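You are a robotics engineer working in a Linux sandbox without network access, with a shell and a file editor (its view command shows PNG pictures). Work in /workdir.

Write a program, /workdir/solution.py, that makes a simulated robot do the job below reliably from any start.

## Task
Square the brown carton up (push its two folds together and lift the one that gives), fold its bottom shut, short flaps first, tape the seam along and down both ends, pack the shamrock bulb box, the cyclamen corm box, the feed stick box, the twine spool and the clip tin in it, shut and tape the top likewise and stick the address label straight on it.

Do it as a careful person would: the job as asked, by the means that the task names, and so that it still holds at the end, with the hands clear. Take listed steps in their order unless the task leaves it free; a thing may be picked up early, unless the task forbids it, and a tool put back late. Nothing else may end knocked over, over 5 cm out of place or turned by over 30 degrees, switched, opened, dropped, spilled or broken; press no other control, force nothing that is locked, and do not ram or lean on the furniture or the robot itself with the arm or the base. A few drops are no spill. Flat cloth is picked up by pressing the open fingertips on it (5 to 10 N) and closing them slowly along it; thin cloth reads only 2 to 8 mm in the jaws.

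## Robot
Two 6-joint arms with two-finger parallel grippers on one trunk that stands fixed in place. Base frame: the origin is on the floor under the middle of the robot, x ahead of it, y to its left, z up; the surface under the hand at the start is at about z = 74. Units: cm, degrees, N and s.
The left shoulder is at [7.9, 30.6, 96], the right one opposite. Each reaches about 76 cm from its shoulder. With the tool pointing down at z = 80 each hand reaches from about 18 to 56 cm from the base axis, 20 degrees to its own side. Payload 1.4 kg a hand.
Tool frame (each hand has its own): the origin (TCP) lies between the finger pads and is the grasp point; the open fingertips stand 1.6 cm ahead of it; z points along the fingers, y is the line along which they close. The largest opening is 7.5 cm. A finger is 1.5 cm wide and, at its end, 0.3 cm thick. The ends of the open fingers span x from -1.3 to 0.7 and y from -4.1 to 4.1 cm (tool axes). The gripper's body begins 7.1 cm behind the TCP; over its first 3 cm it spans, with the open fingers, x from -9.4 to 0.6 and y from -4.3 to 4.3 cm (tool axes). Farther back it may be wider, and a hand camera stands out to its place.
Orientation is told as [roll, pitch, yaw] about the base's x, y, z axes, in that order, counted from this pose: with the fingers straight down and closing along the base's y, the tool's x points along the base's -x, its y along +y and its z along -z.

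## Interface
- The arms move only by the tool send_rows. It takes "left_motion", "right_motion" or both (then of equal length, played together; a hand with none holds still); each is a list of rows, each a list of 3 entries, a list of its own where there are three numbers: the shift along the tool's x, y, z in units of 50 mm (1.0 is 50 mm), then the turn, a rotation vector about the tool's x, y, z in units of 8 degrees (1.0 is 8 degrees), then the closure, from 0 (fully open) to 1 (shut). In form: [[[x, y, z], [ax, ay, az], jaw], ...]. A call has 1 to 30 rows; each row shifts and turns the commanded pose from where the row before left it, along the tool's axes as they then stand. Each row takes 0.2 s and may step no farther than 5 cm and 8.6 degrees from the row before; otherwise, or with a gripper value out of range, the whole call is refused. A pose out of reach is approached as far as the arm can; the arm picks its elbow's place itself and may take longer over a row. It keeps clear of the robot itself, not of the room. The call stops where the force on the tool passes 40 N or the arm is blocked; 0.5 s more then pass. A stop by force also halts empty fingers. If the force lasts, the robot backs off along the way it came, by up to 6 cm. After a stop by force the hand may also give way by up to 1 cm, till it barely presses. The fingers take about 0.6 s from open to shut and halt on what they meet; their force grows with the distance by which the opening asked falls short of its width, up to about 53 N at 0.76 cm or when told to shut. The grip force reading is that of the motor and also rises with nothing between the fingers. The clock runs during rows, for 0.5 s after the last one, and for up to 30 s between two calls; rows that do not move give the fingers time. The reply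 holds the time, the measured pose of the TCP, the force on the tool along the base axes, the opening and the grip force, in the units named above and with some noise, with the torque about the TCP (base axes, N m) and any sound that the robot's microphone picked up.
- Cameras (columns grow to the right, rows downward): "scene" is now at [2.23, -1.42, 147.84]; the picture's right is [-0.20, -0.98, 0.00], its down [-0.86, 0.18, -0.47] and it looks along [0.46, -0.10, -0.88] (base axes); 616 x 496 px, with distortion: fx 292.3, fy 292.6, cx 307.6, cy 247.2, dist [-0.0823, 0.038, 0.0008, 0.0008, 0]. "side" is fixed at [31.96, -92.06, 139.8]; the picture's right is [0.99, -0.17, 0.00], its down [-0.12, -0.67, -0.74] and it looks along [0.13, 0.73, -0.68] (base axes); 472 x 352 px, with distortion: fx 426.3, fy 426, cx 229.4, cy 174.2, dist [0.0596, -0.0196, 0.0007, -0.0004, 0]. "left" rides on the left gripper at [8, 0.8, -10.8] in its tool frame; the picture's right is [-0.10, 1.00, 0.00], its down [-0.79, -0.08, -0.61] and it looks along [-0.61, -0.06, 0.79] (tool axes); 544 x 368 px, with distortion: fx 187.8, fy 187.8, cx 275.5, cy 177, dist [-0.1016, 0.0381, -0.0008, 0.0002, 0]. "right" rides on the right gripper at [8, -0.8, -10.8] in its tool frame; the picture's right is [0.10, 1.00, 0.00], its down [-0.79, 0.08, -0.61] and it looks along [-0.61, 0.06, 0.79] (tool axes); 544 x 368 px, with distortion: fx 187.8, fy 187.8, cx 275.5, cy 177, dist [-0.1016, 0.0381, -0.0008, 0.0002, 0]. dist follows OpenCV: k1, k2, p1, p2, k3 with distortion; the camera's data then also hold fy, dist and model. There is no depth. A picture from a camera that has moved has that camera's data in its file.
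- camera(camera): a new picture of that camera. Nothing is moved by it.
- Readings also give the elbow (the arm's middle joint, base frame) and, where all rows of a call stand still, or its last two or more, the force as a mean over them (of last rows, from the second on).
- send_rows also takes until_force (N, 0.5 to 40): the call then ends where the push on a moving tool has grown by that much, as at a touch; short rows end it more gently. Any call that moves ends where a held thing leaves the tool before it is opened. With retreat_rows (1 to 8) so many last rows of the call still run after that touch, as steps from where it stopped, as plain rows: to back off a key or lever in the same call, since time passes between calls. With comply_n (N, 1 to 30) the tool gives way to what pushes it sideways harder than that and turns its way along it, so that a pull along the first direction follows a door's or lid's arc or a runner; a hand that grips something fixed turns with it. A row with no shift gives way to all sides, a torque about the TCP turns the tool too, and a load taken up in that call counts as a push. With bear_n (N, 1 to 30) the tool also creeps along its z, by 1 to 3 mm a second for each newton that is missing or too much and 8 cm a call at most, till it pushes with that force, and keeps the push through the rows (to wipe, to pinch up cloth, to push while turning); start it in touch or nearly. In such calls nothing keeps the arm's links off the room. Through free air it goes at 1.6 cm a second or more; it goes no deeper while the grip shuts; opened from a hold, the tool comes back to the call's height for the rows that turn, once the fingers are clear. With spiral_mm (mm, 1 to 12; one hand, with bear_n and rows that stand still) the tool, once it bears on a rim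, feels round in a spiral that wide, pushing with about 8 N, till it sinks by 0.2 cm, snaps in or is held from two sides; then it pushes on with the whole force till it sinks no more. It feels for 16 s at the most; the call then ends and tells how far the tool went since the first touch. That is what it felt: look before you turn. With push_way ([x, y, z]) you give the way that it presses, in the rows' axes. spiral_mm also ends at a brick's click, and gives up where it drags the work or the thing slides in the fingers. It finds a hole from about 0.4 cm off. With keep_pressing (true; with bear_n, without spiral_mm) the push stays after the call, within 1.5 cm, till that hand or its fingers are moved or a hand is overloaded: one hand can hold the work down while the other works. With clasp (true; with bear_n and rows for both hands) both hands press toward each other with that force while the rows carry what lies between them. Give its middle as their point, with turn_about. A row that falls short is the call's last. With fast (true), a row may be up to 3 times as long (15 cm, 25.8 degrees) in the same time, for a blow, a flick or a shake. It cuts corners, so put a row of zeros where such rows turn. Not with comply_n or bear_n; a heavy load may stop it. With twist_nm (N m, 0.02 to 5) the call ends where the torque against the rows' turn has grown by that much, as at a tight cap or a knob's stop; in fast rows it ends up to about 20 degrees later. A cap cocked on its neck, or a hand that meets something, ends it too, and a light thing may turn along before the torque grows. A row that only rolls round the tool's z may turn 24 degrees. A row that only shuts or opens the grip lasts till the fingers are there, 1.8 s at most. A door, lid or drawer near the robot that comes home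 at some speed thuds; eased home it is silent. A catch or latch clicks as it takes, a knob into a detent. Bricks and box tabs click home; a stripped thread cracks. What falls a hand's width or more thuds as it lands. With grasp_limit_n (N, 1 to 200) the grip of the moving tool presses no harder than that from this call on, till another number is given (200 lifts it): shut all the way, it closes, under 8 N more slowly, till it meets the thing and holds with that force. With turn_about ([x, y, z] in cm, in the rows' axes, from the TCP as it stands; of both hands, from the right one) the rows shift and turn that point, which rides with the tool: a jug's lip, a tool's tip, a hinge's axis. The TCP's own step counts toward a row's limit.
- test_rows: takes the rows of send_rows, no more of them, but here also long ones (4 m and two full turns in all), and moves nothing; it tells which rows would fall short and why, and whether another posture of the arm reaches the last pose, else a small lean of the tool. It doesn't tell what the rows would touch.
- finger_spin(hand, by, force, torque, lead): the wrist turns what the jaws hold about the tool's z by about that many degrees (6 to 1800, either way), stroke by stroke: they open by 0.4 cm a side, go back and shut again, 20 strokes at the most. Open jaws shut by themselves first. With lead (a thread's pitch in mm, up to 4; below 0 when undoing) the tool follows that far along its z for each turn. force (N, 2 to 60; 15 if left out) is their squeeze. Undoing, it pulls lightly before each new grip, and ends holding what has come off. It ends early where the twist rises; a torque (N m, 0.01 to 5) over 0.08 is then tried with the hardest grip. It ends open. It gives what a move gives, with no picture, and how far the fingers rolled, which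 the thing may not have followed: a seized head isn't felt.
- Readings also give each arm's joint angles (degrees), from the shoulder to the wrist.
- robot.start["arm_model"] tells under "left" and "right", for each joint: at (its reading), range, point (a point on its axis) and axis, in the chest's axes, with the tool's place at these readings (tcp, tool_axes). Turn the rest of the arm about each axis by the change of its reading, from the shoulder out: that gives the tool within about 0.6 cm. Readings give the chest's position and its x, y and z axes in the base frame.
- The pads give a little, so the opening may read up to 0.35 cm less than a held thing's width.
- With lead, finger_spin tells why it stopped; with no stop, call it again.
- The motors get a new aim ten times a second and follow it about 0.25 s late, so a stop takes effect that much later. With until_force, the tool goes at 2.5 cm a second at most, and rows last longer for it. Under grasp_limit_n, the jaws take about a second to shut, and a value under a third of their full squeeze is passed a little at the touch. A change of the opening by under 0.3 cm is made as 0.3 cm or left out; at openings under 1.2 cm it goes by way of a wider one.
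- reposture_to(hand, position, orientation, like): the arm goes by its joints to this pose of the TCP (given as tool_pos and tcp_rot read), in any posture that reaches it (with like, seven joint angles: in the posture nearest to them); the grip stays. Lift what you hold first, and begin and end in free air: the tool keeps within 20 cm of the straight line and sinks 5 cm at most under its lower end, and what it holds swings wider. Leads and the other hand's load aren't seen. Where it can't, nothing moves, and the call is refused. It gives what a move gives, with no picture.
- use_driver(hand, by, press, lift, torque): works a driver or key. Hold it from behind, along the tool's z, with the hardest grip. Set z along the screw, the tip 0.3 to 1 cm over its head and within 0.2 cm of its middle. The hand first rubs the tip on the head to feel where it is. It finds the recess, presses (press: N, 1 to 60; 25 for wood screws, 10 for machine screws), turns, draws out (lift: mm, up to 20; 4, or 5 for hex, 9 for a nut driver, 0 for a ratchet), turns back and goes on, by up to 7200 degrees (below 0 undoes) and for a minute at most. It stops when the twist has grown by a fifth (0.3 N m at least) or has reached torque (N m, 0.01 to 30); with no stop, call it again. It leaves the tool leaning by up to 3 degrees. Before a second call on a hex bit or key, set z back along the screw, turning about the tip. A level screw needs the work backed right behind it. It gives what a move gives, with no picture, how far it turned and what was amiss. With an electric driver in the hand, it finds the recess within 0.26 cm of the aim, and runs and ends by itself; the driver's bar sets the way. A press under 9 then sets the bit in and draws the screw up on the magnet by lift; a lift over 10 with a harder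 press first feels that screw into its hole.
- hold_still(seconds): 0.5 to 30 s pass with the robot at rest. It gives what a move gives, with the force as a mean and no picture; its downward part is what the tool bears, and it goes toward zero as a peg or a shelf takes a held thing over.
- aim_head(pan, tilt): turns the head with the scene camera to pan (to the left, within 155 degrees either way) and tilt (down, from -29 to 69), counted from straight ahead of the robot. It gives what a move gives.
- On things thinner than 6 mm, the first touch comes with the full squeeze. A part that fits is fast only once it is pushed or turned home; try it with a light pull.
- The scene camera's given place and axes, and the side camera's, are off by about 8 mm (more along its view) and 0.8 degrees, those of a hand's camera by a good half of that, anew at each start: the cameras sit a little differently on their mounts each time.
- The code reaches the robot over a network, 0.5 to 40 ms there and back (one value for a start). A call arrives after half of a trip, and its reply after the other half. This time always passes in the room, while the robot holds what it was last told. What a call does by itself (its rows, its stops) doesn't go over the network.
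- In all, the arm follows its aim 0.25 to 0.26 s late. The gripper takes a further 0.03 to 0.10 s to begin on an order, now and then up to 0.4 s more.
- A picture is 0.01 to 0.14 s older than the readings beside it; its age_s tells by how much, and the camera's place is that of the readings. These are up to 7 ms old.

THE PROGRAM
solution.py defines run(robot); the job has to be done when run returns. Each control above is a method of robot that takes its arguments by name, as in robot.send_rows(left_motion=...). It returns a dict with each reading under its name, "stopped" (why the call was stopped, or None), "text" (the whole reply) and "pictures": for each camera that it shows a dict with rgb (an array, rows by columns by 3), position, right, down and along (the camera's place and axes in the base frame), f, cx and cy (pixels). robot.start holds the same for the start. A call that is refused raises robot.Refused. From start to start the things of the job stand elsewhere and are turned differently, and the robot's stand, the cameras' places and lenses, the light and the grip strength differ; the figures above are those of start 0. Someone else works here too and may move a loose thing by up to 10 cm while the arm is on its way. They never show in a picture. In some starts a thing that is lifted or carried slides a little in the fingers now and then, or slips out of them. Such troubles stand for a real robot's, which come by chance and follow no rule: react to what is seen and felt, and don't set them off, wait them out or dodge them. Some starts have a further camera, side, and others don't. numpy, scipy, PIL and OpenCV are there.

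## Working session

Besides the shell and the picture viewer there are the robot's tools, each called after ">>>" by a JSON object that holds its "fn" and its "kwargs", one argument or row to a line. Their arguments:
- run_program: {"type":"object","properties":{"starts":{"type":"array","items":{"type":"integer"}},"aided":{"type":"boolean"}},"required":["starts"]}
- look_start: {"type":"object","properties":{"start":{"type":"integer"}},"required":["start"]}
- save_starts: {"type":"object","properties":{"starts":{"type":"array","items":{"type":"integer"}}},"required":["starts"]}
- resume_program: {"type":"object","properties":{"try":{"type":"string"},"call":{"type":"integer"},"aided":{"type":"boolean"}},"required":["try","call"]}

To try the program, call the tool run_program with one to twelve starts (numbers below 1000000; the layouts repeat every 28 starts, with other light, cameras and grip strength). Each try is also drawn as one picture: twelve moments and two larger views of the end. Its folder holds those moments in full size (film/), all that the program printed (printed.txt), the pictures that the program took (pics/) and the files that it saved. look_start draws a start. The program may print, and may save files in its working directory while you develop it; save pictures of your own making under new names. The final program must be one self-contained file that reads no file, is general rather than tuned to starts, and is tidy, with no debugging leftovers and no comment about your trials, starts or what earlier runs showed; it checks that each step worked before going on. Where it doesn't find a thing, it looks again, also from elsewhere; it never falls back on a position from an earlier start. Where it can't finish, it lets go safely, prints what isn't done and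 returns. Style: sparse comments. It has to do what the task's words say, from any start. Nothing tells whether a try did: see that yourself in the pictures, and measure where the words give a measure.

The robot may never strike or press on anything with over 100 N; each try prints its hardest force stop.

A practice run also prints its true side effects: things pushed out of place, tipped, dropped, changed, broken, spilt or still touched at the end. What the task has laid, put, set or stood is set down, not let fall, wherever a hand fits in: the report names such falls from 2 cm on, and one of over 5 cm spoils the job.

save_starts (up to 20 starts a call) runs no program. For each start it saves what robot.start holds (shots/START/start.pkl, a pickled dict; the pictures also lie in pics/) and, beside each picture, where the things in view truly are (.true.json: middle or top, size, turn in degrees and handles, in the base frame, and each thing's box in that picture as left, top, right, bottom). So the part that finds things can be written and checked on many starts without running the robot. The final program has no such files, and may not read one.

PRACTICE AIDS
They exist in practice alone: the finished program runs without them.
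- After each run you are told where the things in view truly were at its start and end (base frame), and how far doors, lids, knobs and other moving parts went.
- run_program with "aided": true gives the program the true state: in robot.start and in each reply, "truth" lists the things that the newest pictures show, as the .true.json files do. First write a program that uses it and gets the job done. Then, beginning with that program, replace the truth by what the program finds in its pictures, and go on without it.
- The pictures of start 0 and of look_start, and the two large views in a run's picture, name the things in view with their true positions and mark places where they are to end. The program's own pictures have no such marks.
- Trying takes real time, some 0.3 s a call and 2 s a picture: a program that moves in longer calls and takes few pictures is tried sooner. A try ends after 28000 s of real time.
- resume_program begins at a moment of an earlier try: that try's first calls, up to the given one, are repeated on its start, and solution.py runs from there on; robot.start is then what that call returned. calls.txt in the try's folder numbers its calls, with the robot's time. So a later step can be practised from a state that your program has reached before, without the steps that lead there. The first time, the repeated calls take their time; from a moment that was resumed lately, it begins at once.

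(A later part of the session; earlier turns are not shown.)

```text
truly, at the start (base frame, cm): brown carton middle [40.5, -20.9, 74.2], turned -92.0 degrees; shamrock bulb box middle [26.9, 2.4, 76.0], turned 89.0 degrees; brown carton inside top [36.0, -20.8, 82.8], turned -92.0 degrees; cyclamen corm box middle [40.1, 0.9, 76.0], turned -140.0 degrees; feed stick box middle [40.1, 26.4, 75.2], turned -155.0 degrees; twine spool middle [37.2, 11.4, 75.9], turned -105.0 degrees; clip tin middle [25.1, 18.6, 75.5], turned 91.0 degrees; address label middle [52.7, 3.1, 81.5], turned -112.0 degrees; brown carton front bottom flap middle [31.1, -20.6, 74.2], turned to 0.0 degrees (shut 90.0, open 0.0); brown carton left bottom flap middle [31.6, -17.1, 74.9], turned to 0.0 degrees (shut 90.0, open 0.0); brown carton left wall middle [40.6, -17.4, 74.9], turned to 2.0 degrees (shut 90.0, open 0.0); brown carton back bottom flap middle [30.6, -37.6, 75.2], turned to 0.0 degrees (shut 90.0, open 0.0); brown carton back wall middle [40.0, -37.9, 75.2], turned to 178.0 degrees (shut 90.0, open 0.0); brown carton left top flap middle [49.6, -17.7, 74.9], turned to 0.0 degrees (shut 90.0, open 0.0); brown carton front top flap middle [49.9, -21.2, 74.2], turned to 0.0 degrees (shut 90.0, open 0.0); brown carton right bottom flap middle [30.9, -41.1, 74.5], turned to -0.0 degrees (shut 90.0, open 0.0)
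truly, at the end (base frame, cm): shamrock bulb box middle [49.6, -22.8, 76.7], turned -47.0 degrees; brown carton inside top [42.6, -20.9, 74.8], turned -47.0 degrees; cyclamen corm box middle [45.0, -27.2, 76.7], turned 134.0 degrees; feed stick box middle [41.0, -13.4, 75.9], turned 133.0 degrees; twine spool middle [35.9, -16.9, 76.6], turned 28.0 degrees; clip tin middle [40.7, -21.6, 75.8], turned 144.0 degrees; address label middle [39.4, -23.0, 84.5], turned -136.0 degrees; spider plantlet middle [39.9, 63.3, 79.8], turned 90.0 degrees; spider plantlet middle [46.9, 63.3, 79.8], turned 90.0 degrees; red tape gun middle [43.4, -64.2, 76.9], turned 20.0 degrees; brown carton back wall middle [36.2, -26.8, 79.2], turned to 89.9 degrees (shut 90.0, open 0.0); brown carton back top flap middle [39.4, -23.9, 84.3], turned to 90.2 degrees (shut 90.0, open 0.0); blue vial middle [41.5, 74.0, 78.1], turned 90.0 degrees; brown carton right top flap middle [48.0, -26.7, 83.9], turned to 89.9 degrees (shut 90.0, open 0.0); cuttings block middle [50.5, 63.5, 76.1], turned -90.0 degrees; purple cutting middle [54.0, 63.8, 79.8], turned 90.0 degrees
truly, parts that move: brown carton front bottom flap turns from 90 (shut) to 0 (open) degrees: 0 at the start, -0.5 to 90.3 on the way, 90 at the end; brown carton left bottom flap turns from 90 (shut) to 0 (open) degrees: 0 at the start, 0 to 132.4 on the way, 89.7 at the end; brown carton left wall turns from 90 (shut) to 0 (open) degrees: 2 at the start, 2 to 109.7 on the way, 90.1 at the end; brown carton back bottom flap turns from 90 (shut) to 0 (open) degrees: 0 at the start, 0 to 90.3 on the way, 90 at the end; brown carton back wall turns from 90 (shut) to 0 (open) degrees: 178 at the start, 45 to 178 on the way, 89.9 at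 the end; brown carton left top flap turns from 90 (shut) to 0 (open) degrees: 0 at the start, 0 to 124.3 on the way, 89.9 at the end; brown carton front top flap turns from 90 (shut) to 0 (open) degrees: 0 at the start, 0 to 90.3 on the way, 90.2 at the end; brown carton right bottom flap turns from 90 (shut) to 0 (open) degrees: -0 at the start, -0 to 128.4 on the way, 89.7 at the end
The parcel is packed, taped and labelled.

start 277: the program ran to its end; ended at 2852 s after 987 calls; force stops 0; side effects: none; picture: runs/139_start277/film.png
truly, at the start (base frame, cm): brown carton middle [49.6, -24.2, 74.2], turned -70.0 degrees; shamrock bulb box middle [45.1, 9.9, 76.0], turned 62.0 degrees; brown carton inside top [45.4, -25.8, 82.8], turned -70.0 degrees; cyclamen corm box middle [72.7, 14.5, 76.0], turned 65.0 degrees; feed stick box middle [39.6, 26.8, 75.2], turned 88.0 degrees; twine spool middle [59.6, 18.9, 75.9], turned 159.0 degrees; clip tin middle [39.7, -5.6, 75.5], turned 16.0 degrees; address label middle [55.4, 5.4, 81.5], turned -101.0 degrees; brown carton left bottom flap middle [40.0, -24.0, 74.9], turned to 0.0 degrees (shut 90.0, open 0.0); brown carton front bottom flap middle [40.8, -27.5, 74.2], turned to 0.0 degrees (shut 90.0, open 0.0); brown carton left wall middle [48.4, -20.9, 74.9], turned to 2.0 degrees (shut 90.0, open 0.0); spider plantlet middle [49.9, 63.3, 79.8], turned 90.0 degrees; brown carton left top flap middle [56.8, -17.8, 74.9], turned to 0.0 degrees (shut 90.0, open 0.0); brown carton back bottom flap middle [46.7, -43.4, 75.2], turned to 0.0 degrees (shut 90.0, open 0.0); brown carton front top flap middle [58.4, -21.0, 74.2], turned to 0.0 degrees (shut 90.0, open 0.0); brown carton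 back wall middle [55.5, -40.1, 75.2], turned to 178.0 degrees (shut 90.0, open 0.0)
truly, at the end (base frame, cm): brown carton middle [50.2, -15.4, 79.2], turned -82.0 degrees; shamrock bulb box middle [45.8, -21.8, 76.7], turned -77.0 degrees; brown carton inside top [41.6, -16.6, 74.8], turned -82.0 degrees; cyclamen corm box middle [72.7, 14.5, 76.0], turned 65.0 degrees; feed stick box middle [39.6, 26.8, 75.2], turned 88.0 degrees; twine spool middle [59.6, 18.9, 75.9], turned 159.0 degrees; clip tin middle [32.8, 1.9, 75.5], turned 14.0 degrees; address label middle [55.5, 5.3, 81.5], turned -101.0 degrees; brown carton right top flap middle [43.4, -28.7, 88.2], turned to -0.0 degrees (shut 90.0, open 0.0); spider plantlet middle [49.9, 63.3, 79.8], turned 90.0 degrees; brown carton back top flap middle [33.0, -17.9, 88.6], turned to 0.4 degrees (shut 90.0, open 0.0); brown carton right wall middle [43.3, -28.7, 79.2], turned to 89.8 degrees (shut 90.0, open 0.0); brown carton back wall middle [33.0, -17.9, 79.2], turned to 90.2 degrees (shut 90.0, open 0.0); spider plantlet middle [56.9, 63.3, 79.8], turned 90.0 degrees; red tape gun middle [53.5, -63.7, 76.9], turned 3.0 degrees; brown carton right bottom flap middle [42.7, -24.4, 74.6], turned to 89.9 degrees (shut 90.0, open 0.0)
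truly, parts that move: brown carton left bottom flap turns from 90 (shut) to 0 (open) degrees: 0 at the start, 0 to 130.6 on the way, 89.9 at the end; brown carton front bottom flap turns from 90 (shut) to 0 (open) degrees: 0 at the start, -0.5 to 90.3 on the way, 90.1 at the end; brown carton left wall turns from 90 (shut) to 0 (open) degrees: 2 at the start, 2 to 135 on the way, 89.8 at the end; brown carton left top flap turns from 90 (shut) to 0 (open) degrees: 0 at the start, 0 to 0 on the way, -0 at the end; brown carton back bottom flap turns from 90 (shut) to 0 (open) degrees: 0 at the start, 0 to 90.3 on the way, 90.1 at the end; brown carton front top flap turns from 90 (shut) to 0 (open) degrees: 0 at the start, 0 to 3.7 on the way, 1.1 at the end; brown carton back wall turns from 90 (shut) to 0 (open) degrees: 178 at the start, 45 to 178 on the way, 90.2 at the end; brown carton back top flap turns from 90 (shut) to 0 (open) degrees: 0 at the start, -4.5 to 0.8 on the way, 0.4 at the end
Trouble in packing: the cyclamen corm box is not packed.
Trouble in packing: the cyclamen corm box is not packed.
Trouble in packing: the cyclamen corm box is not packed.
Trouble in packing: the cyclamen corm box is not packed.
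Trouble in packing: the cyclamen corm box is not packed.
Trouble in packing: the cyclamen corm box is not packed.
Trouble in packing: the cyclamen corm box is not packed.
Trouble in packing: the cyclamen corm box is not packed.
Not done: packing; folding the top flaps; shutting and taping the top; sticking the label on.

start 278: the program ran to its end; ended at 1317 s after 513 calls; force stops 0; side effects: none; picture: runs/139_start278/film.png
truly, at the start (base frame, cm): shamrock bulb box middle [29.8, 9.8, 76.0], turned 135.0 degrees; brown carton inside top [40.0, -11.5, 82.8], turned -90.0 degrees; cyclamen corm box middle [53.1, 26.8, 76.0], turned -66.0 degrees; feed stick box middle [42.3, 6.1, 75.2], turned 45.0 degrees; twine spool middle [41.9, 28.6, 75.9], turned 108.0 degrees; clip tin middle [64.7, 22.4, 75.5], turned -34.0 degrees; address label middle [54.0, 9.0, 81.5], turned -90.0 degrees; brown carton left bottom flap middle [35.5, -8.0, 74.9], turned to 0.0 degrees (shut 90.0, open 0.0); brown carton front bottom flap middle [35.1, -11.5, 74.2], turned to 0.0 degrees (shut 90.0, open 0.0); brown carton left wall middle [44.5, -8.0, 74.9], turned to 2.0 degrees (shut 90.0, open 0.0); brown carton back bottom flap middle [35.1, -28.5, 75.2], turned to 0.0 degrees (shut 90.0, open 0.0); brown carton back wall middle [44.5, -28.5, 75.2], turned to 178.0 degrees (shut 90.0, open 0.0); brown carton right bottom flap middle [35.5, -32.0, 74.5], turned to -0.0 degrees (shut 90.0, open 0.0); brown carton left top flap middle [53.5, -8.0, 74.9], turned to 0.0 degrees (shut 90.0, open 0.0); brown carton front top flap middle [53.9, -11.5, 74.2], turned to 0.0 degrees (shut 90.0, open 0.0); brown carton right wall middle [44.5, -32.0, 74.5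], turned to 2.0 degrees (shut 90.0, open 0.0)
truly, at the end (base frame, cm): brown carton middle [49.9, -12.4, 79.2], turned -44.0 degrees; shamrock bulb box middle [50.4, -19.7, 76.7], turned 138.0 degrees; brown carton inside top [43.8, -18.7, 74.8], turned -44.0 degrees; cyclamen corm box middle [46.7, -24.8, 76.7], turned -44.0 degrees; feed stick box middle [41.9, -11.4, 75.9], turned -45.0 degrees; twine spool middle [41.8, -19.3, 76.2], turned -137.0 degrees; clip tin middle [37.1, -15.1, 76.2], turned -39.0 degrees; address label middle [40.2, -20.7, 84.5], turned -133.0 degrees; red tape gun middle [45.1, -54.4, 76.9], turned 9.0 degrees; spider plantlet middle [44.9, 68.3, 79.8], turned 90.0 degrees; brown carton back wall middle [37.8, -25.0, 79.2], turned to 90.2 degrees (shut 90.0, open 0.0); brown carton back top flap middle [40.8, -21.9, 84.3], turned to 90.2 degrees (shut 90.0, open 0.0); spider plantlet middle [51.9, 68.3, 79.8], turned 90.0 degrees; brown carton right top flap middle [49.5, -24.2, 83.9], turned to 89.9 degrees (shut 90.0, open 0.0); brown carton right wall middle [52.6, -27.2, 79.2], turned to 89.8 degrees (shut 90.0, open 0.0); brown carton back bottom flap middle [40.8, -21.9, 74.2], turned to 90.0 degrees (shut 90.0, open 0.0)
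truly, parts that move: brown carton left bottom flap turns from 90 (shut) to 0 (open) degrees: 0 at the start, 0 to 131.2 on the way, 89.7 at the end; brown carton front bottom flap turns from 90 (shut) to 0 (open) degrees: 0 at the start, -0.8 to 90.3 on the way, 90 at the end; brown carton left wall turns from 90 (shut) to 0 (open) degrees: 2 at the start, 2 to 111.5 on the way, 89.8 at the end; brown carton back bottom flap turns from 90 (shut) to 0 (open) degrees: 0 at the start, 0 to 90.3 on the way, 90 at the end; brown carton back wall turns from 90 (shut) to 0 (open) degrees: 178 at the start, 45 to 178 on the way, 90.2 at the end; brown carton right bottom flap turns from 90 (shut) to 0 (open) degrees: -0 at the start, -0 to 127 on the way, 89.7 at the end; brown carton left top flap turns from 90 (shut) to 0 (open) degrees: 0 at the start, 0 to 125.2 on the way, 89.9 at the end; brown carton front top flap turns from 90 (shut) to 0 (open) degrees: 0 at the start, 0 to 90.3 on the way, 90.2 at the end
The parcel is packed, taped and labelled.

start 279: the program ran to its end; ended at 1393 s after 536 calls; force stops 0; side effects: none; picture: runs/139_start279/film.png
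truly, at the start (base frame, cm): brown carton middle [49.6, -14.1, 74.2], turned -89.0 degrees; shamrock bulb box middle [48.0, 11.1, 76.0], turned 163.0 degrees; brown carton inside top [45.1, -14.2, 82.8], turned -89.0 degrees; cyclamen corm box middle [64.0, 28.0, 76.0], turned -97.0 degrees; feed stick box middle [47.8, 24.0, 75.2], turned -131.0 degrees; twine spool middle [61.0, 16.8, 75.9], turned 116.0 degrees; clip tin middle [69.3, 18.8, 75.5], turned -114.0 degrees; address label middle [59.9, 4.5, 81.5], turned -92.0 degrees; brown carton front bottom flap middle [40.2, -14.3, 74.2], turned to 0.0 degrees (shut 90.0, open 0.0); brown carton left bottom flap middle [40.5, -10.8, 74.9], turned to 0.0 degrees (shut 90.0, open 0.0); brown carton back bottom flap middle [40.6, -31.3, 75.2], turned to 0.0 degrees (shut 90.0, open 0.0); brown carton left wall middle [49.5, -10.6, 74.9], turned to 2.0 degrees (shut 90.0, open 0.0); brown carton back wall middle [50.0, -31.1, 75.2], turned to 178.0 degrees (shut 90.0, open 0.0); brown carton left top flap middle [58.5, -10.3, 74.9], turned to 0.0 degrees (shut 90.0, open 0.0); brown carton front top flap middle [59.0, -13.8, 74.2], turned to 0.0 degrees (shut 90.0, open 0.0); brown carton back top flap middle [59.4, -30.8, 75.2], turned to 0.0 degrees (shut 90.0, open 0.0)
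truly, at the end (base frame, cm): shamrock bulb box middle [50.9, -19.3, 76.7], turned 138.0 degrees; brown carton inside top [44.0, -18.3, 74.8], turned -42.0 degrees; cyclamen corm box middle [47.3, -24.5, 76.7], turned 137.0 degrees; feed stick box middle [41.9, -11.1, 75.9], turned -31.0 degrees; twine spool middle [37.8, -14.6, 76.6], turned 172.0 degrees; clip tin middle [43.2, -19.3, 75.8], turned -116.0 degrees; address label middle [40.6, -21.0, 84.5], turned -132.0 degrees; brown carton back wall middle [38.1, -24.8, 79.2], turned to 90.0 degrees (shut 90.0, open 0.0); brown carton back top flap middle [41.0, -21.6, 84.3], turned to 90.2 degrees (shut 90.0, open 0.0); spider plantlet middle [54.9, 63.3, 79.8], turned 90.0 degrees; red tape gun middle [54.5, -54.4, 76.9], turned 0.0 degrees; brown carton right top flap middle [49.8, -23.6, 83.9], turned to 90.0 degrees (shut 90.0, open 0.0)
truly, parts that move: brown carton front bottom flap turns from 90 (shut) to 0 (open) degrees: 0 at the start, -1.1 to 90.3 on the way, 90 at the end; brown carton left bottom flap turns from 90 (shut) to 0 (open) degrees: 0 at the start, 0 to 131.2 on the way, 89.7 at the end; brown carton back bottom flap turns from 90 (shut) to 0 (open) degrees: 0 at the start, 0 to 90.3 on the way, 90 at the end; brown carton left wall turns from 90 (shut) to 0 (open) degrees: 2 at the start, 2 to 135 on the way, 90 at the end; brown carton back wall turns from 90 (shut) to 0 (open) degrees: 178 at the start, 45 to 178 on the way, 90 at the end; brown carton left top flap turns from 90 (shut) to 0 (open) degrees: 0 at the start, 0 to 127.8 on the way, 90 at the end; brown carton front top flap turns from 90 (shut) to 0 (open) degrees: 0 at the start, 0 to 90.3 on the way, 90.2 at the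 end; brown carton back top flap turns from 90 (shut) to 0 (open) degrees: 0 at the start, -1 to 90.3 on the way, 90.2 at the end
The parcel is packed, taped and labelled.

start 280: the program ran to its end; ended at 1396 s after 545 calls; force stops 0; side effects: none; picture: runs/139_start280/film.png
truly, at the start (base frame, cm): brown carton middle [42.2, -27.3, 74.2], turned -89.0 degrees; shamrock bulb box middle [46.5, 17.8, 76.0], turned -52.0 degrees; brown carton inside top [37.8, -27.4, 82.8], turned -89.0 degrees; cyclamen corm box middle [48.0, -6.2, 76.0], turned 93.0 degrees; feed stick box middle [40.2, 1.1, 75.2], turned 100.0 degrees; twine spool middle [35.6, -8.7, 75.9], turned -150.0 degrees; clip tin middle [49.7, 4.9, 75.5], turned -59.0 degrees; address label middle [63.3, -5.1, 81.5], turned -101.0 degrees; brown carton left bottom flap middle [33.2, -24.0, 74.9], turned to 0.0 degrees (shut 90.0, open 0.0); brown carton front bottom flap middle [32.8, -27.5, 74.2], turned to 0.0 degrees (shut 90.0, open 0.0); brown carton left wall middle [42.1, -23.8, 74.9], turned to 2.0 degrees (shut 90.0, open 0.0); brown carton back bottom flap middle [33.1, -44.5, 75.2], turned to 0.0 degrees (shut 90.0, open 0.0); brown carton back wall middle [42.5, -44.3, 75.2], turned to 178.0 degrees (shut 90.0, open 0.0); spider plantlet middle [49.9, 53.3, 79.8], turned 90.0 degrees; brown carton left top flap middle [51.1, -23.7, 74.9], turned to 0.0 degrees (shut 90.0, open 0.0); brown carton front top flap middle [51.6, -27.2, 74.2], turned to 0.0 degrees (shut 90.0, open 0.0)
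truly, at the end (base frame, cm): brown carton middle [49.4, -12.9, 79.2], turned -43.0 degrees; shamrock bulb box middle [50.8, -20.3, 76.7], turned -46.0 degrees; brown carton inside top [43.5, -19.2, 74.8], turned -43.0 degrees; cyclamen corm box middle [46.4, -25.3, 76.7], turned -43.0 degrees; feed stick box middle [41.2, -11.8, 75.9], turned -38.0 degrees; twine spool middle [36.9, -16.2, 76.6], turned 108.0 degrees; clip tin middle [41.8, -20.1, 75.8], turned 145.0 degrees; address label middle [40.0, -21.6, 84.5], turned -133.0 degrees; spider plantlet middle [49.9, 53.3, 79.8], turned 90.0 degrees; brown carton back wall middle [37.5, -25.6, 79.2], turned to 90.3 degrees (shut 90.0, open 0.0); brown carton back top flap middle [40.5, -22.4, 84.3], turned to 90.2 degrees (shut 90.0, open 0.0); spider plantlet middle [56.9, 53.3, 79.8], turned 90.0 degrees; brown carton right top flap middle [49.2, -24.7, 83.9], turned to 89.9 degrees (shut 90.0, open 0.0); blue vial middle [57.5, 64.0, 78.1], turned 90.0 degrees; cuttings block middle [60.5, 53.5, 76.1], turned -90.0 degrees; brown carton right wall middle [52.3, -27.6, 79.2], turned to 89.7 degrees (shut 90.0, open 0.0)
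truly, parts that move: brown carton left bottom flap turns from 90 (shut) to 0 (open) degrees: 0 at the start, 0 to 127.3 on the way, 89.7 at the end; brown carton front bottom flap turns from 90 (shut) to 0 (open) degrees: 0 at the start, -0.3 to 90.3 on the way, 90 at the end; brown carton left wall turns from 90 (shut) to 0 (open) degrees: 2 at the start, 2 to 135 on the way, 89.7 at the end; brown carton back bottom flap turns from 90 (shut) to 0 (open) degrees: 0 at the start, 0 to 90.3 on the way, 90 at the end; brown carton back wall turns from 90 (shut) to 0 (open) degrees: 178 at the start, 45 to 178 on the way, 90.3 at the end; brown carton left top flap turns from 90 (shut) to 0 (open) degrees: 0 at the start, 0 to 127.4 on the way, 89.9 at the end; brown carton front top flap turns from 90 (shut) to 0 (open) degrees: 0 at the start, 0 to 90.3 on the way, 90.2 at the end; brown carton back top flap turns from 90 (shut) to 0 (open) degrees: 0 at the start, -1.8 to 90.3 on the way, 90.2 at the end
The parcel is packed, taped and labelled.

start 281: the program ran to its end; ended at 1449 s after 552 calls; force stops 0; side effects: none; picture: runs/139_start281/film.png
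truly, at the start (base frame, cm): brown carton middle [46.2, -10.1, 74.2], turned -107.0 degrees; shamrock bulb box middle [29.9, 14.8, 76.0], turned 151.0 degrees; brown carton inside top [42.0, -8.8, 82.8], turned -107.0 degrees; cyclamen corm box middle [41.7, 11.7, 76.0], turned -35.0 degrees; feed stick box middle [41.3, 38.5, 75.2], turned 9.0 degrees; twine spool middle [73.2, 20.1, 75.9], turned -72.0 degrees; clip tin middle [42.0, 26.1, 75.5], turned -90.0 degrees; address label middle [54.6, 17.4, 81.5], turned -67.0 degrees; brown carton front bottom flap middle [37.3, -7.3, 74.2], turned to 0.0 degrees (shut 90.0, open 0.0); brown carton left bottom flap middle [38.7, -4.0, 74.9], turned to 0.0 degrees (shut 90.0, open 0.0); brown carton left wall middle [47.3, -6.7, 74.9], turned to 2.0 degrees (shut 90.0, open 0.0); brown carton back bottom flap middle [32.2, -23.5, 75.2], turned to 0.0 degrees (shut 90.0, open 0.0); brown carton back wall middle [41.1, -26.3, 75.2], turned to 178.0 degrees (shut 90.0, open 0.0); brown carton left top flap middle [55.9, -9.4, 74.9], turned to 0.0 degrees (shut 90.0, open 0.0); brown carton front top flap middle [55.2, -12.9, 74.2], turned to 0.0 degrees (shut 90.0, open 0.0); brown carton back top flap middle [50.1, -29.1, 75.2], turned to 0.0 degrees (shut 90.0, open 0.0)
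truly, at the end (base frame, cm): brown carton middle [48.8, -12.4, 79.2], turned -44.0 degrees; shamrock bulb box middle [49.7, -20.5, 76.7], turned 138.0 degrees; brown carton inside top [42.7, -18.7, 74.8], turned -44.0 degrees; cyclamen corm box middle [45.6, -25.2, 76.7], turned -41.0 degrees; feed stick box middle [40.7, -11.7, 75.9], turned 134.0 degrees; twine spool middle [40.8, -19.6, 76.2], turned -27.0 degrees; clip tin middle [35.7, -15.9, 76.2], turned -94.0 degrees; address label middle [39.4, -20.8, 84.5], turned -133.0 degrees; brown carton back wall middle [36.7, -24.9, 79.2], turned to 90.0 degrees (shut 90.0, open 0.0); brown carton back top flap middle [39.7, -21.8, 84.3], turned to 90.2 degrees (shut 90.0, open 0.0); spider plantlet middle [44.8, 73.3, 79.8], turned 90.0 degrees; brown carton right top flap middle [48.4, -24.1, 83.9], turned to 90.0 degrees (shut 90.0, open 0.0); red tape gun middle [53.4, -47.1, 76.9], turned -4.0 degrees; brown carton right wall middle [51.5, -27.2, 79.2], turned to 90.0 degrees (shut 90.0, open 0.0); brown carton back bottom flap middle [39.7, -21.8, 74.2], turned to 90.0 degrees (shut 90.0, open 0.0); spider plantlet middle [51.8, 73.3, 79.8], turned 90.0 degrees
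truly, parts that move: brown carton front bottom flap turns from 90 (shut) to 0 (open) degrees: 0 at the start, 0 to 90.3 on the way, 90 at the end; brown carton left bottom flap turns from 90 (shut) to 0 (open) degrees: 0 at the start, 0 to 133.1 on the way, 89.7 at the end; brown carton left wall turns from 90 (shut) to 0 (open) degrees: 2 at the start, 2 to 135 on the way, 90 at the end; brown carton back bottom flap turns from 90 (shut) to 0 (open) degrees: 0 at the start, 0 to 90.3 on the way, 90 at the end; brown carton back wall turns from 90 (shut) to 0 (open) degrees: 178 at the start, 45 to 178 on the way, 90 at the end; brown carton left top flap turns from 90 (shut) to 0 (open) degrees: 0 at the start, 0 to 126.4 on the way, 90 at the end; brown carton front top flap turns from 90 (shut) to 0 (open) degrees: 0 at the start, 0 to 90.3 on the way, 90.2 at the end; brown carton back top flap turns from 90 (shut) to 0 (open) degrees: 0 at the start, -5.6 to 90.3 on the way, 90.2 at the end
Trouble in packing: the cyclamen corm box has slipped from the right hand.
The parcel is packed, taped and labelled.

start 282: the program ran to its end; ended at 1407 s after 550 calls; force stops 0; side effects: none; picture: runs/139_start282/film.png
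truly, at the start (base frame, cm): shamrock bulb box middle [59.7, 20.5, 76.0], turned 99.0 degrees; brown carton inside top [47.6, -21.7, 82.8], turned -97.0 degrees; cyclamen corm box middle [48.9, 2.1, 76.0], turned -167.0 degrees; feed stick box middle [55.7, 10.1, 75.2], turned -175.0 degrees; twine spool middle [55.4, -5.6, 75.9], turned -93.0 degrees; clip tin middle [71.7, 20.4, 75.5], turned -76.0 degrees; address label middle [67.8, -2.4, 81.5], turned -113.0 degrees; brown carton left bottom flap middle [43.5, -17.7, 74.9], turned to 0.0 degrees (shut 90.0, open 0.0); brown carton front bottom flap middle [42.7, -21.2, 74.2], turned to 0.0 degrees (shut 90.0, open 0.0); brown carton back bottom flap middle [40.8, -38.0, 75.2], turned to 0.0 degrees (shut 90.0, open 0.0); brown carton left wall middle [52.5, -18.8, 74.9], turned to 2.0 degrees (shut 90.0, open 0.0); brown carton right bottom flap middle [40.8, -41.6, 74.5], turned to -0.0 degrees (shut 90.0, open 0.0); brown carton back wall middle [50.1, -39.1, 75.2], turned to 178.0 degrees (shut 90.0, open 0.0); brown carton right wall middle [49.7, -42.6, 74.5], turned to 2.0 degrees (shut 90.0, open 0.0); spider plantlet middle [54.9, 58.3, 79.8], turned 90.0 degrees; brown carton left top flap middle [61.4, -19.8, 74.9], turned to 0.0 degrees (shut 90.0, open 0.0)
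truly, at the end (base frame, cm): brown carton middle [49.9, -11.8, 79.2], turned -42.0 degrees; shamrock bulb box middle [51.2, -19.4, 76.7], turned 141.0 degrees; brown carton inside top [44.1, -18.2, 74.8], turned -42.0 degrees; cyclamen corm box middle [47.3, -24.5, 76.7], turned 142.0 degrees; feed stick box middle [42.4, -11.1, 75.9], turned -41.0 degrees; twine spool middle [37.7, -15.0, 76.6], turned -16.0 degrees; clip tin middle [42.6, -19.1, 75.8], turned -101.0 degrees; address label middle [41.0, -20.6, 84.5], turned -131.0 degrees; brown carton back wall middle [38.3, -24.7, 79.2], turned to 90.1 degrees (shut 90.0, open 0.0); spider plantlet middle [54.9, 58.3, 79.8], turned 90.0 degrees; brown carton back top flap middle [41.2, -21.5, 84.3], turned to 90.2 degrees (shut 90.0, open 0.0); brown carton right top flap middle [49.9, -23.5, 83.9], turned to 90.0 degrees (shut 90.0, open 0.0); spider plantlet middle [61.9, 58.3, 79.8], turned 90.0 degrees
truly, parts that move: brown carton left bottom flap turns from 90 (shut) to 0 (open) degrees: 0 at the start, 0 to 133.1 on the way, 89.7 at the end; brown carton front bottom flap turns from 90 (shut) to 0 (open) degrees: 0 at the start, -0.9 to 90.3 on the way, 90 at the end; brown carton back bottom flap turns from 90 (shut) to 0 (open) degrees: 0 at the start, 0 to 90.3 on the way, 90 at the end; brown carton left wall turns from 90 (shut) to 0 (open) degrees: 2 at the start, 2 to 112.4 on the way, 89.9 at the end; brown carton right bottom flap turns from 90 (shut) to 0 (open) degrees: -0 at the start, -0 to 129.8 on the way, 89.7 at the end; brown carton back wall turns from 90 (shut) to 0 (open) degrees: 178 at the start, 45 to 178 on the way, 90.1 at the end; brown carton right wall turns from 90 (shut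) to 0 (open) degrees: 2 at the start, 2 to 135 on the way, 89.9 at the end; brown carton left top flap turns from 90 (shut) to 0 (open) degrees: 0 at the start, 0 to 127.3 on the way, 90 at the end
Trouble in packing: the clip tin has slipped from the left hand.
The parcel is packed, taped and labelled.

start 283: the program ran to its end; ended at 1347 s after 519 calls; force stops 0; side effects: none; picture: runs/139_start283/film.png
truly, at the start (base frame, cm): brown carton middle [51.7, -16.3, 74.2], turned -88.0 degrees; shamrock bulb box middle [60.2, 28.1, 76.0], turned 102.0 degrees; brown carton inside top [47.2, -16.4, 82.8], turned -88.0 degrees; cyclamen corm box middle [46.9, 2.3, 76.0], turned 136.0 degrees; feed stick box middle [53.0, 13.8, 75.2], turned 5.0 degrees; twine spool middle [51.3, 21.6, 75.9], turned -7.0 degrees; clip tin middle [69.1, 16.1, 75.5], turned -35.0 degrees; address label middle [64.7, 3.5, 81.5], turned -85.0 degrees; brown carton front bottom flap middle [42.3, -16.6, 74.2], turned to 0.0 degrees (shut 90.0, open 0.0); brown carton left bottom flap middle [42.6, -13.1, 74.9], turned to 0.0 degrees (shut 90.0, open 0.0); brown carton back bottom flap middle [43.0, -33.6, 75.2], turned to 0.0 degrees (shut 90.0, open 0.0); brown carton left wall middle [51.6, -12.8, 74.9], turned to 2.0 degrees (shut 90.0, open 0.0); brown carton back wall middle [52.4, -33.2, 75.2], turned to 178.0 degrees (shut 90.0, open 0.0); brown carton left top flap middle [60.5, -12.4, 74.9], turned to 0.0 degrees (shut 90.0, open 0.0); brown carton front top flap middle [61.1, -15.9, 74.2], turned to 0.0 degrees (shut 90.0, open 0.0); brown carton back top flap middle [61.7, -32.9, 75.2], turned to 0.0 degrees (shut 90.0, open 0.0)
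truly, at the end (base frame, cm): brown carton middle [50.3, -11.8, 79.2], turned -42.0 degrees; shamrock bulb box middle [51.3, -19.4, 76.7], turned -43.0 degrees; brown carton inside top [44.5, -18.2, 74.8], turned -42.0 degrees; cyclamen corm box middle [47.4, -24.3, 76.7], turned 140.0 degrees; feed stick box middle [42.4, -10.7, 75.9], turned 141.0 degrees; twine spool middle [42.8, -19.1, 76.2], turned 130.0 degrees; clip tin middle [37.8, -15.1, 76.2], turned 22.0 degrees; address label middle [42.0, -21.5, 84.5], turned -129.0 degrees; brown carton back wall middle [38.6, -24.6, 79.2], turned to 89.9 degrees (shut 90.0, open 0.0); brown carton back top flap middle [41.5, -21.4, 84.3], turned to 90.2 degrees (shut 90.0, open 0.0); spider plantlet middle [54.9, 63.3, 79.8], turned 90.0 degrees; brown carton right top flap middle [50.3, -23.5, 83.9], turned to 90.0 degrees (shut 90.0, open 0.0); brown carton back bottom flap middle [41.5, -21.4, 74.2], turned to 90.0 degrees (shut 90.0, open 0.0); brown carton left top flap middle [38.7, -12.9, 83.9], turned to 90.0 degrees (shut 90.0, open 0.0)
truly, parts that move: brown carton front bottom flap turns from 90 (shut) to 0 (open) degrees: 0 at the start, -0.4 to 90.3 on the way, 90 at the end; brown carton left bottom flap turns from 90 (shut) to 0 (open) degrees: 0 at the start, 0 to 128.6 on the way, 89.7 at the end; brown carton back bottom flap turns from 90 (shut) to 0 (open) degrees: 0 at the start, 0 to 90.3 on the way, 90 at the end; brown carton left wall turns from 90 (shut) to 0 (open) degrees: 2 at the start, 2 to 135 on the way, 90.1 at the end; brown carton back wall turns from 90 (shut) to 0 (open) degrees: 178 at the start, 45 to 178 on the way, 89.9 at the end; brown carton left top flap turns from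 90 (shut) to 0 (open) degrees: 0 at the start, 0 to 126.7 on the way, 90 at the end; brown carton front top flap turns from 90 (shut) to 0 (open) degrees: 0 at the start, 0 to 90.3 on the way, 90.2 at the end; brown carton back top flap turns from 90 (shut) to 0 (open) degrees: 0 at the start, -1.2 to 90.3 on the way, 90.2 at the end
The parcel is packed, taped and labelled.

start 284: the program ran to its end; ended at 1407 s after 540 calls; force stops 0; side effects: none; picture: runs/139_start284/film.png
truly, at the start (base frame, cm): shamrock bulb box middle [50.2, 33.1, 76.0], turned 86.0 degrees; brown carton inside top [45.0, -6.5, 82.8], turned -90.0 degrees; cyclamen corm box middle [58.4, 27.0, 76.0], turned 121.0 degrees; feed stick box middle [41.2, 25.3, 75.2], turned 130.0 degrees; twine spool middle [69.4, 27.5, 75.9], turned 145.0 degrees; clip tin middle [39.6, 13.8, 75.5], turned -174.0 degrees; address label middle [59.0, 14.0, 81.5], turned -90.0 degrees; brown carton left bottom flap middle [40.5, -3.0, 74.9], turned to 0.0 degrees (shut 90.0, open 0.0); brown carton front bottom flap middle [40.1, -6.5, 74.2], turned to 0.0 degrees (shut 90.0, open 0.0); brown carton left wall middle [49.5, -3.0, 74.9], turned to 2.0 degrees (shut 90.0, open 0.0); brown carton back bottom flap middle [40.1, -23.5, 75.2], turned to 0.0 degrees (shut 90.0, open 0.0); brown carton right bottom flap middle [40.5, -27.0, 74.5], turned to -0.0 degrees (shut 90.0, open 0.0); brown carton back wall middle [49.5, -23.5, 75.2], turned to 178.0 degrees (shut 90.0, open 0.0); label feeder middle [61.6, 14.0, 77.7], turned -90.0 degrees; brown carton left top flap middle [58.5, -3.0, 74.9], turned to 0.0 degrees (shut 90.0, open 0.0); brown carton front top flap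 middle [58.9, -6.5, 74.2], turned to 0.0 degrees (shut 90.0, open 0.0)
truly, at the end (base frame, cm): brown carton middle [49.5, -12.2, 79.2], turned -44.0 degrees; shamrock bulb box middle [50.2, -19.8, 76.7], turned -44.0 degrees; brown carton inside top [43.5, -18.4, 74.8], turned -44.0 degrees; cyclamen corm box middle [46.1, -24.6, 76.7], turned -43.0 degrees; feed stick box middle [41.7, -11.5, 75.9], turned -43.0 degrees; twine spool middle [41.5, -19.2, 76.2], turned -179.0 degrees; clip tin middle [36.6, -15.1, 76.2], turned -107.0 degrees; address label middle [40.3, -20.8, 84.5], turned -134.0 degrees; brown carton back wall middle [37.5, -24.7, 79.2], turned to 90.3 degrees (shut 90.0, open 0.0); brown carton back top flap middle [40.5, -21.6, 84.3], turned to 90.2 degrees (shut 90.0, open 0.0); red tape gun middle [50.7, -49.6, 76.9], turned 9.0 degrees; brown carton right top flap middle [49.2, -23.9, 83.9], turned to 90.0 degrees (shut 90.0, open 0.0); spider plantlet middle [49.8, 73.3, 79.8], turned 90.0 degrees; brown carton right wall middle [52.3, -26.9, 79.2], turned to 89.7 degrees (shut 90.0, open 0.0); brown carton back bottom flap middle [40.5, -21.6, 74.2], turned to 90.0 degrees (shut 90.0, open 0.0); brown carton left top flap middle [37.9, -13.0, 83.9], turned to 90.0 degrees (shut 90.0, open 0.0)
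truly, parts that move: brown carton left bottom flap turns from 90 (shut) to 0 (open) degrees: 0 at the start, 0 to 131.4 on the way, 89.7 at the end; brown carton front bottom flap turns from 90 (shut) to 0 (open) degrees: 0 at the start, -0.8 to 90.3 on the way, 90 at the end; brown carton left wall turns from 90 (shut) to 0 (open) degrees: 2 at the start, 2 to 110.8 on the way, 89.7 at the end; brown carton back bottom flap turns from 90 (shut) to 0 (open) degrees: 0 at the start, 0 to 90.3 on the way, 90 at the end; brown carton right bottom flap turns from 90 (shut) to 0 (open) degrees: -0 at the start, -0 to 130.1 on the way, 89.7 at the end; brown carton back wall turns from 90 (shut) to 0 (open) degrees: 178 at the start, 45 to 178 on the way, 90.3 at the end; brown carton left top flap turns from 90 (shut) to 0 (open) degrees: 0 at the start, 0 to 126.1 on the way, 90 at the end; brown carton front top flap turns from 90 (shut) to 0 (open) degrees: 0 at the start, 0 to 90.3 on the way, 90.2 at the end
The parcel is packed, taped and labelled.
```

```bash
cd /workdir && cmp solution.py old/final_139.py && ls runs/139_start277/pics | grep png | tail -150 | tr '\n' ' ' | cut -c1-2400; echo; awk 'NR>340 && NR<400' runs/139_start277/calls.txt | tr '\n' ';'; grep -n "def look_again" -A32 src/*.py | cut -d- -f3- | cut -c1-150; grep -n "def seek" -A30 src/*.py | cut -d- -f3- | cut -c1-150
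```

```text
473_scene.png 477_left.png 482_left.png 483_scene.png 487_scene.png 491_left.png 496_left.png 497_scene.png 501_scene.png 505_left.png 510_left.png 511_scene.png 515_scene.png 519_left.png 525_scene.png 530_scene.png 531_scene.png 535_left.png 536_scene.png 540_scene.png 544_left.png 549_left.png 550_scene.png 554_scene.png 558_left.png 563_left.png 564_scene.png 568_scene.png 572_left.png 577_left.png 578_scene.png 582_scene.png 586_left.png 591_left.png 592_scene.png 596_scene.png 600_left.png 606_scene.png 611_scene.png 612_scene.png 616_left.png 617_scene.png 621_scene.png 625_left.png 630_left.png 631_scene.png 635_scene.png 639_left.png 644_left.png 645_scene.png 649_scene.png 653_left.png 658_left.png 659_scene.png 663_scene.png 667_left.png 672_left.png 673_scene.png 677_scene.png 681_left.png 687_scene.png 692_scene.png 693_scene.png 697_left.png 698_scene.png 702_scene.png 706_left.png 711_left.png 712_scene.png 716_scene.png 720_left.png 725_left.png 726_scene.png 730_scene.png 734_left.png 739_left.png 740_scene.png 744_scene.png 748_left.png 753_left.png 754_scene.png 758_scene.png 762_left.png 768_scene.png 773_scene.png 774_scene.png 778_left.png 779_scene.png 783_scene.png 787_left.png 792_left.png 793_scene.png 797_scene.png 801_left.png 806_left.png 807_scene.png 811_scene.png 815_left.png 820_left.png 821_scene.png 825_scene.png 829_left.png 834_left.png 835_scene.png 839_scene.png 843_left.png 849_scene.png 854_scene.png 855_scene.png 859_left.png 860_scene.png 864_scene.png 868_left.png 873_left.png 874_scene.png 878_scene.png 882_left.png 887_left.png 888_scene.png 892_scene.png 896_left.png 901_left.png 902_scene.png 906_scene.png 910_left.png 915_left.png 916_scene.png 920_scene.png 924_left.png 930_scene.png 935_scene.png 936_scene.png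 940_left.png 941_scene.png 945_scene.png 949_left.png 954_left.png 955_scene.png 959_scene.png 963_left.png 968_left.png 969_scene.png 973_scene.png 977_left.png 982_left.png 983_scene.png 987_scene.png 991_left.png 996_left.png 997_scene.png 

341 896.5 s send_rows;342 904.2 s send_rows;343 908.9 s send_rows;344 908.9 s camera;345 911.0 s send_rows;346 916.1 s send_rows;347 918.1 s send_rows;348 923.4 s send_rows;349 923.4 s camera;350 923.6 s camera;351 928.7 s send_rows;352 933.5 s send_rows;353 935.4 s send_rows;354 935.5 s camera;355 937.6 s send_rows;356 946.2 s send_rows;357 951.0 s send_rows;358 951.0 s camera;359 953.1 s send_rows;360 958.2 s send_rows;361 960.2 s send_rows;362 966.0 s send_rows;363 966.0 s camera;364 966.2 s camera;365 971.4 s send_rows;366 976.1 s send_rows;367 978.1 s send_rows;368 978.1 s camera;369 980.2 s send_rows;370 989.1 s send_rows;371 993.8 s send_rows;372 993.8 s camera;373 996.0 s send_rows;374 1001.2 s send_rows;375 1003.2 s send_rows;376 1009.4 s send_rows;377 1009.4 s camera;378 1009.6 s camera;379 1014.8 s send_rows;380 1019.5 s send_rows;381 1021.5 s send_rows;382 1021.5 s camera;383 1023.6 s send_rows;384 1032.6 s send_rows;385 1037.4 s send_rows;386 1037.4 s camera;387 1039.5 s send_rows;388 1044.8 s send_rows;389 1046.8 s send_rows;390 1052.7 s send_rows;391 1052.7 s camera;392 1052.9 s camera;393 1058.2 s send_rows;394 1062.9 s send_rows;395 1064.9 s send_rows;396 1064.9 s camera;397 1067.0 s send_rows;398 1075.5 s send_rows;399 1080.4 s send_rows;src/g_eyes.py:119:    def look_again(self, hand, name, see, near):
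        """From where the hand hovers; a thing that was just found from elsewhere is not sought a second time."""
        just, self.sought = self.sought == name, None
        if not see(self.rig.look(hand), near, 12) and not just:
            self.seek(name, see, near, 12)
            self.sought = name

    def hidden(self, cam, *but):
        """The pixels that show something other than the open table: known large things and the arms."""
        solids = [b.corners()
                  for key, b in self.room.boxes.items() if not key.startswith(("table", "item", "feeder label", *but))]
        mask = covered(cam, solids + [b.corners() for b in self.carton.panels()], 2)
        mask |= ~covered(cam, [Box(vec(*self.table, TABLE) + (35, -60, 2.5), np.eye(3), (74, 124, 5)).corners()])
        return mask | arms_in_view(self.rig, cam)

    def see_feeder(self, cam, near, reach):
        place = find_feeder(cam, near, reach, self.hidden(cam, "feeder"))
        if place is not None:
            self.feeder = place
            self.room.boxes.update(feeder_boxes(place, 7.5))
        return place is not None

    def see_gun(self, cam, near, reach):
        place, edge = find_gun(cam, near, reach, self.hidden(cam, "gun"), "tape gun" in self.tumbled)
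        if place is not None:
            self.gun, self.gun_edge = place, edge
            self.room.boxes.update(gun_boxes(place, edge))
        return place is not None

    def see_item(self, name, cam, near, reach):
        item = find_item(cam, name, near, reach, self.hidden(cam), name in self.tumbled)
        if item:
            self.note(item)
src/g_eyes.py:103:    def seek(self, name, see, near, reach, cam=None):
        """Looks from the head, then with the arms out of the view, then through a hand's camera."""
        rig = self.rig
        if see(cam or rig.look("scene"), near, reach):
            return
        self.rest(*HANDS, poses=ASIDE)
        if see(rig.look("scene"), near, max(reach, 25)):
            return
        hand = HANDS[int(near[1] < -15)]
        for swing in (0, 25, -25):
            way = bearing(near - shoulder(hand)) + swing
            self.go(hand, shoulder(hand) + heading(way) * 34 + Z * 9, rpy(0, -35, way))
            if see(rig.look(hand), near, max(reach, 25)):
                return
        raise Failed(f"the {name} was not found")

    def look_again(self, hand, name, see, near):
        """From where the hand hovers; a thing that was just found from elsewhere is not sought a second time."""
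        just, self.sought = self.sought == name, None
        if not see(self.rig.look(hand), near, 12) and not just:
            self.seek(name, see, near, 12)
            self.sought = name

    def hidden(self, cam, *but):
        """The pixels that show something other than the open table: known large things and the arms."""
        solids = [b.corners()
                  for key, b in self.room.boxes.items() if not key.startswith(("table", "item", "feeder label", *but))]
        mask = covered(cam, solids + [b.corners() for b in self.carton.panels()], 2)
        mask |= ~covered(cam, [Box(vec(*self.table, TABLE) + (35, -60, 2.5), np.eye(3), (74, 124, 5)).corners()])
        return mask | arms_in_view(self.rig, cam)
```

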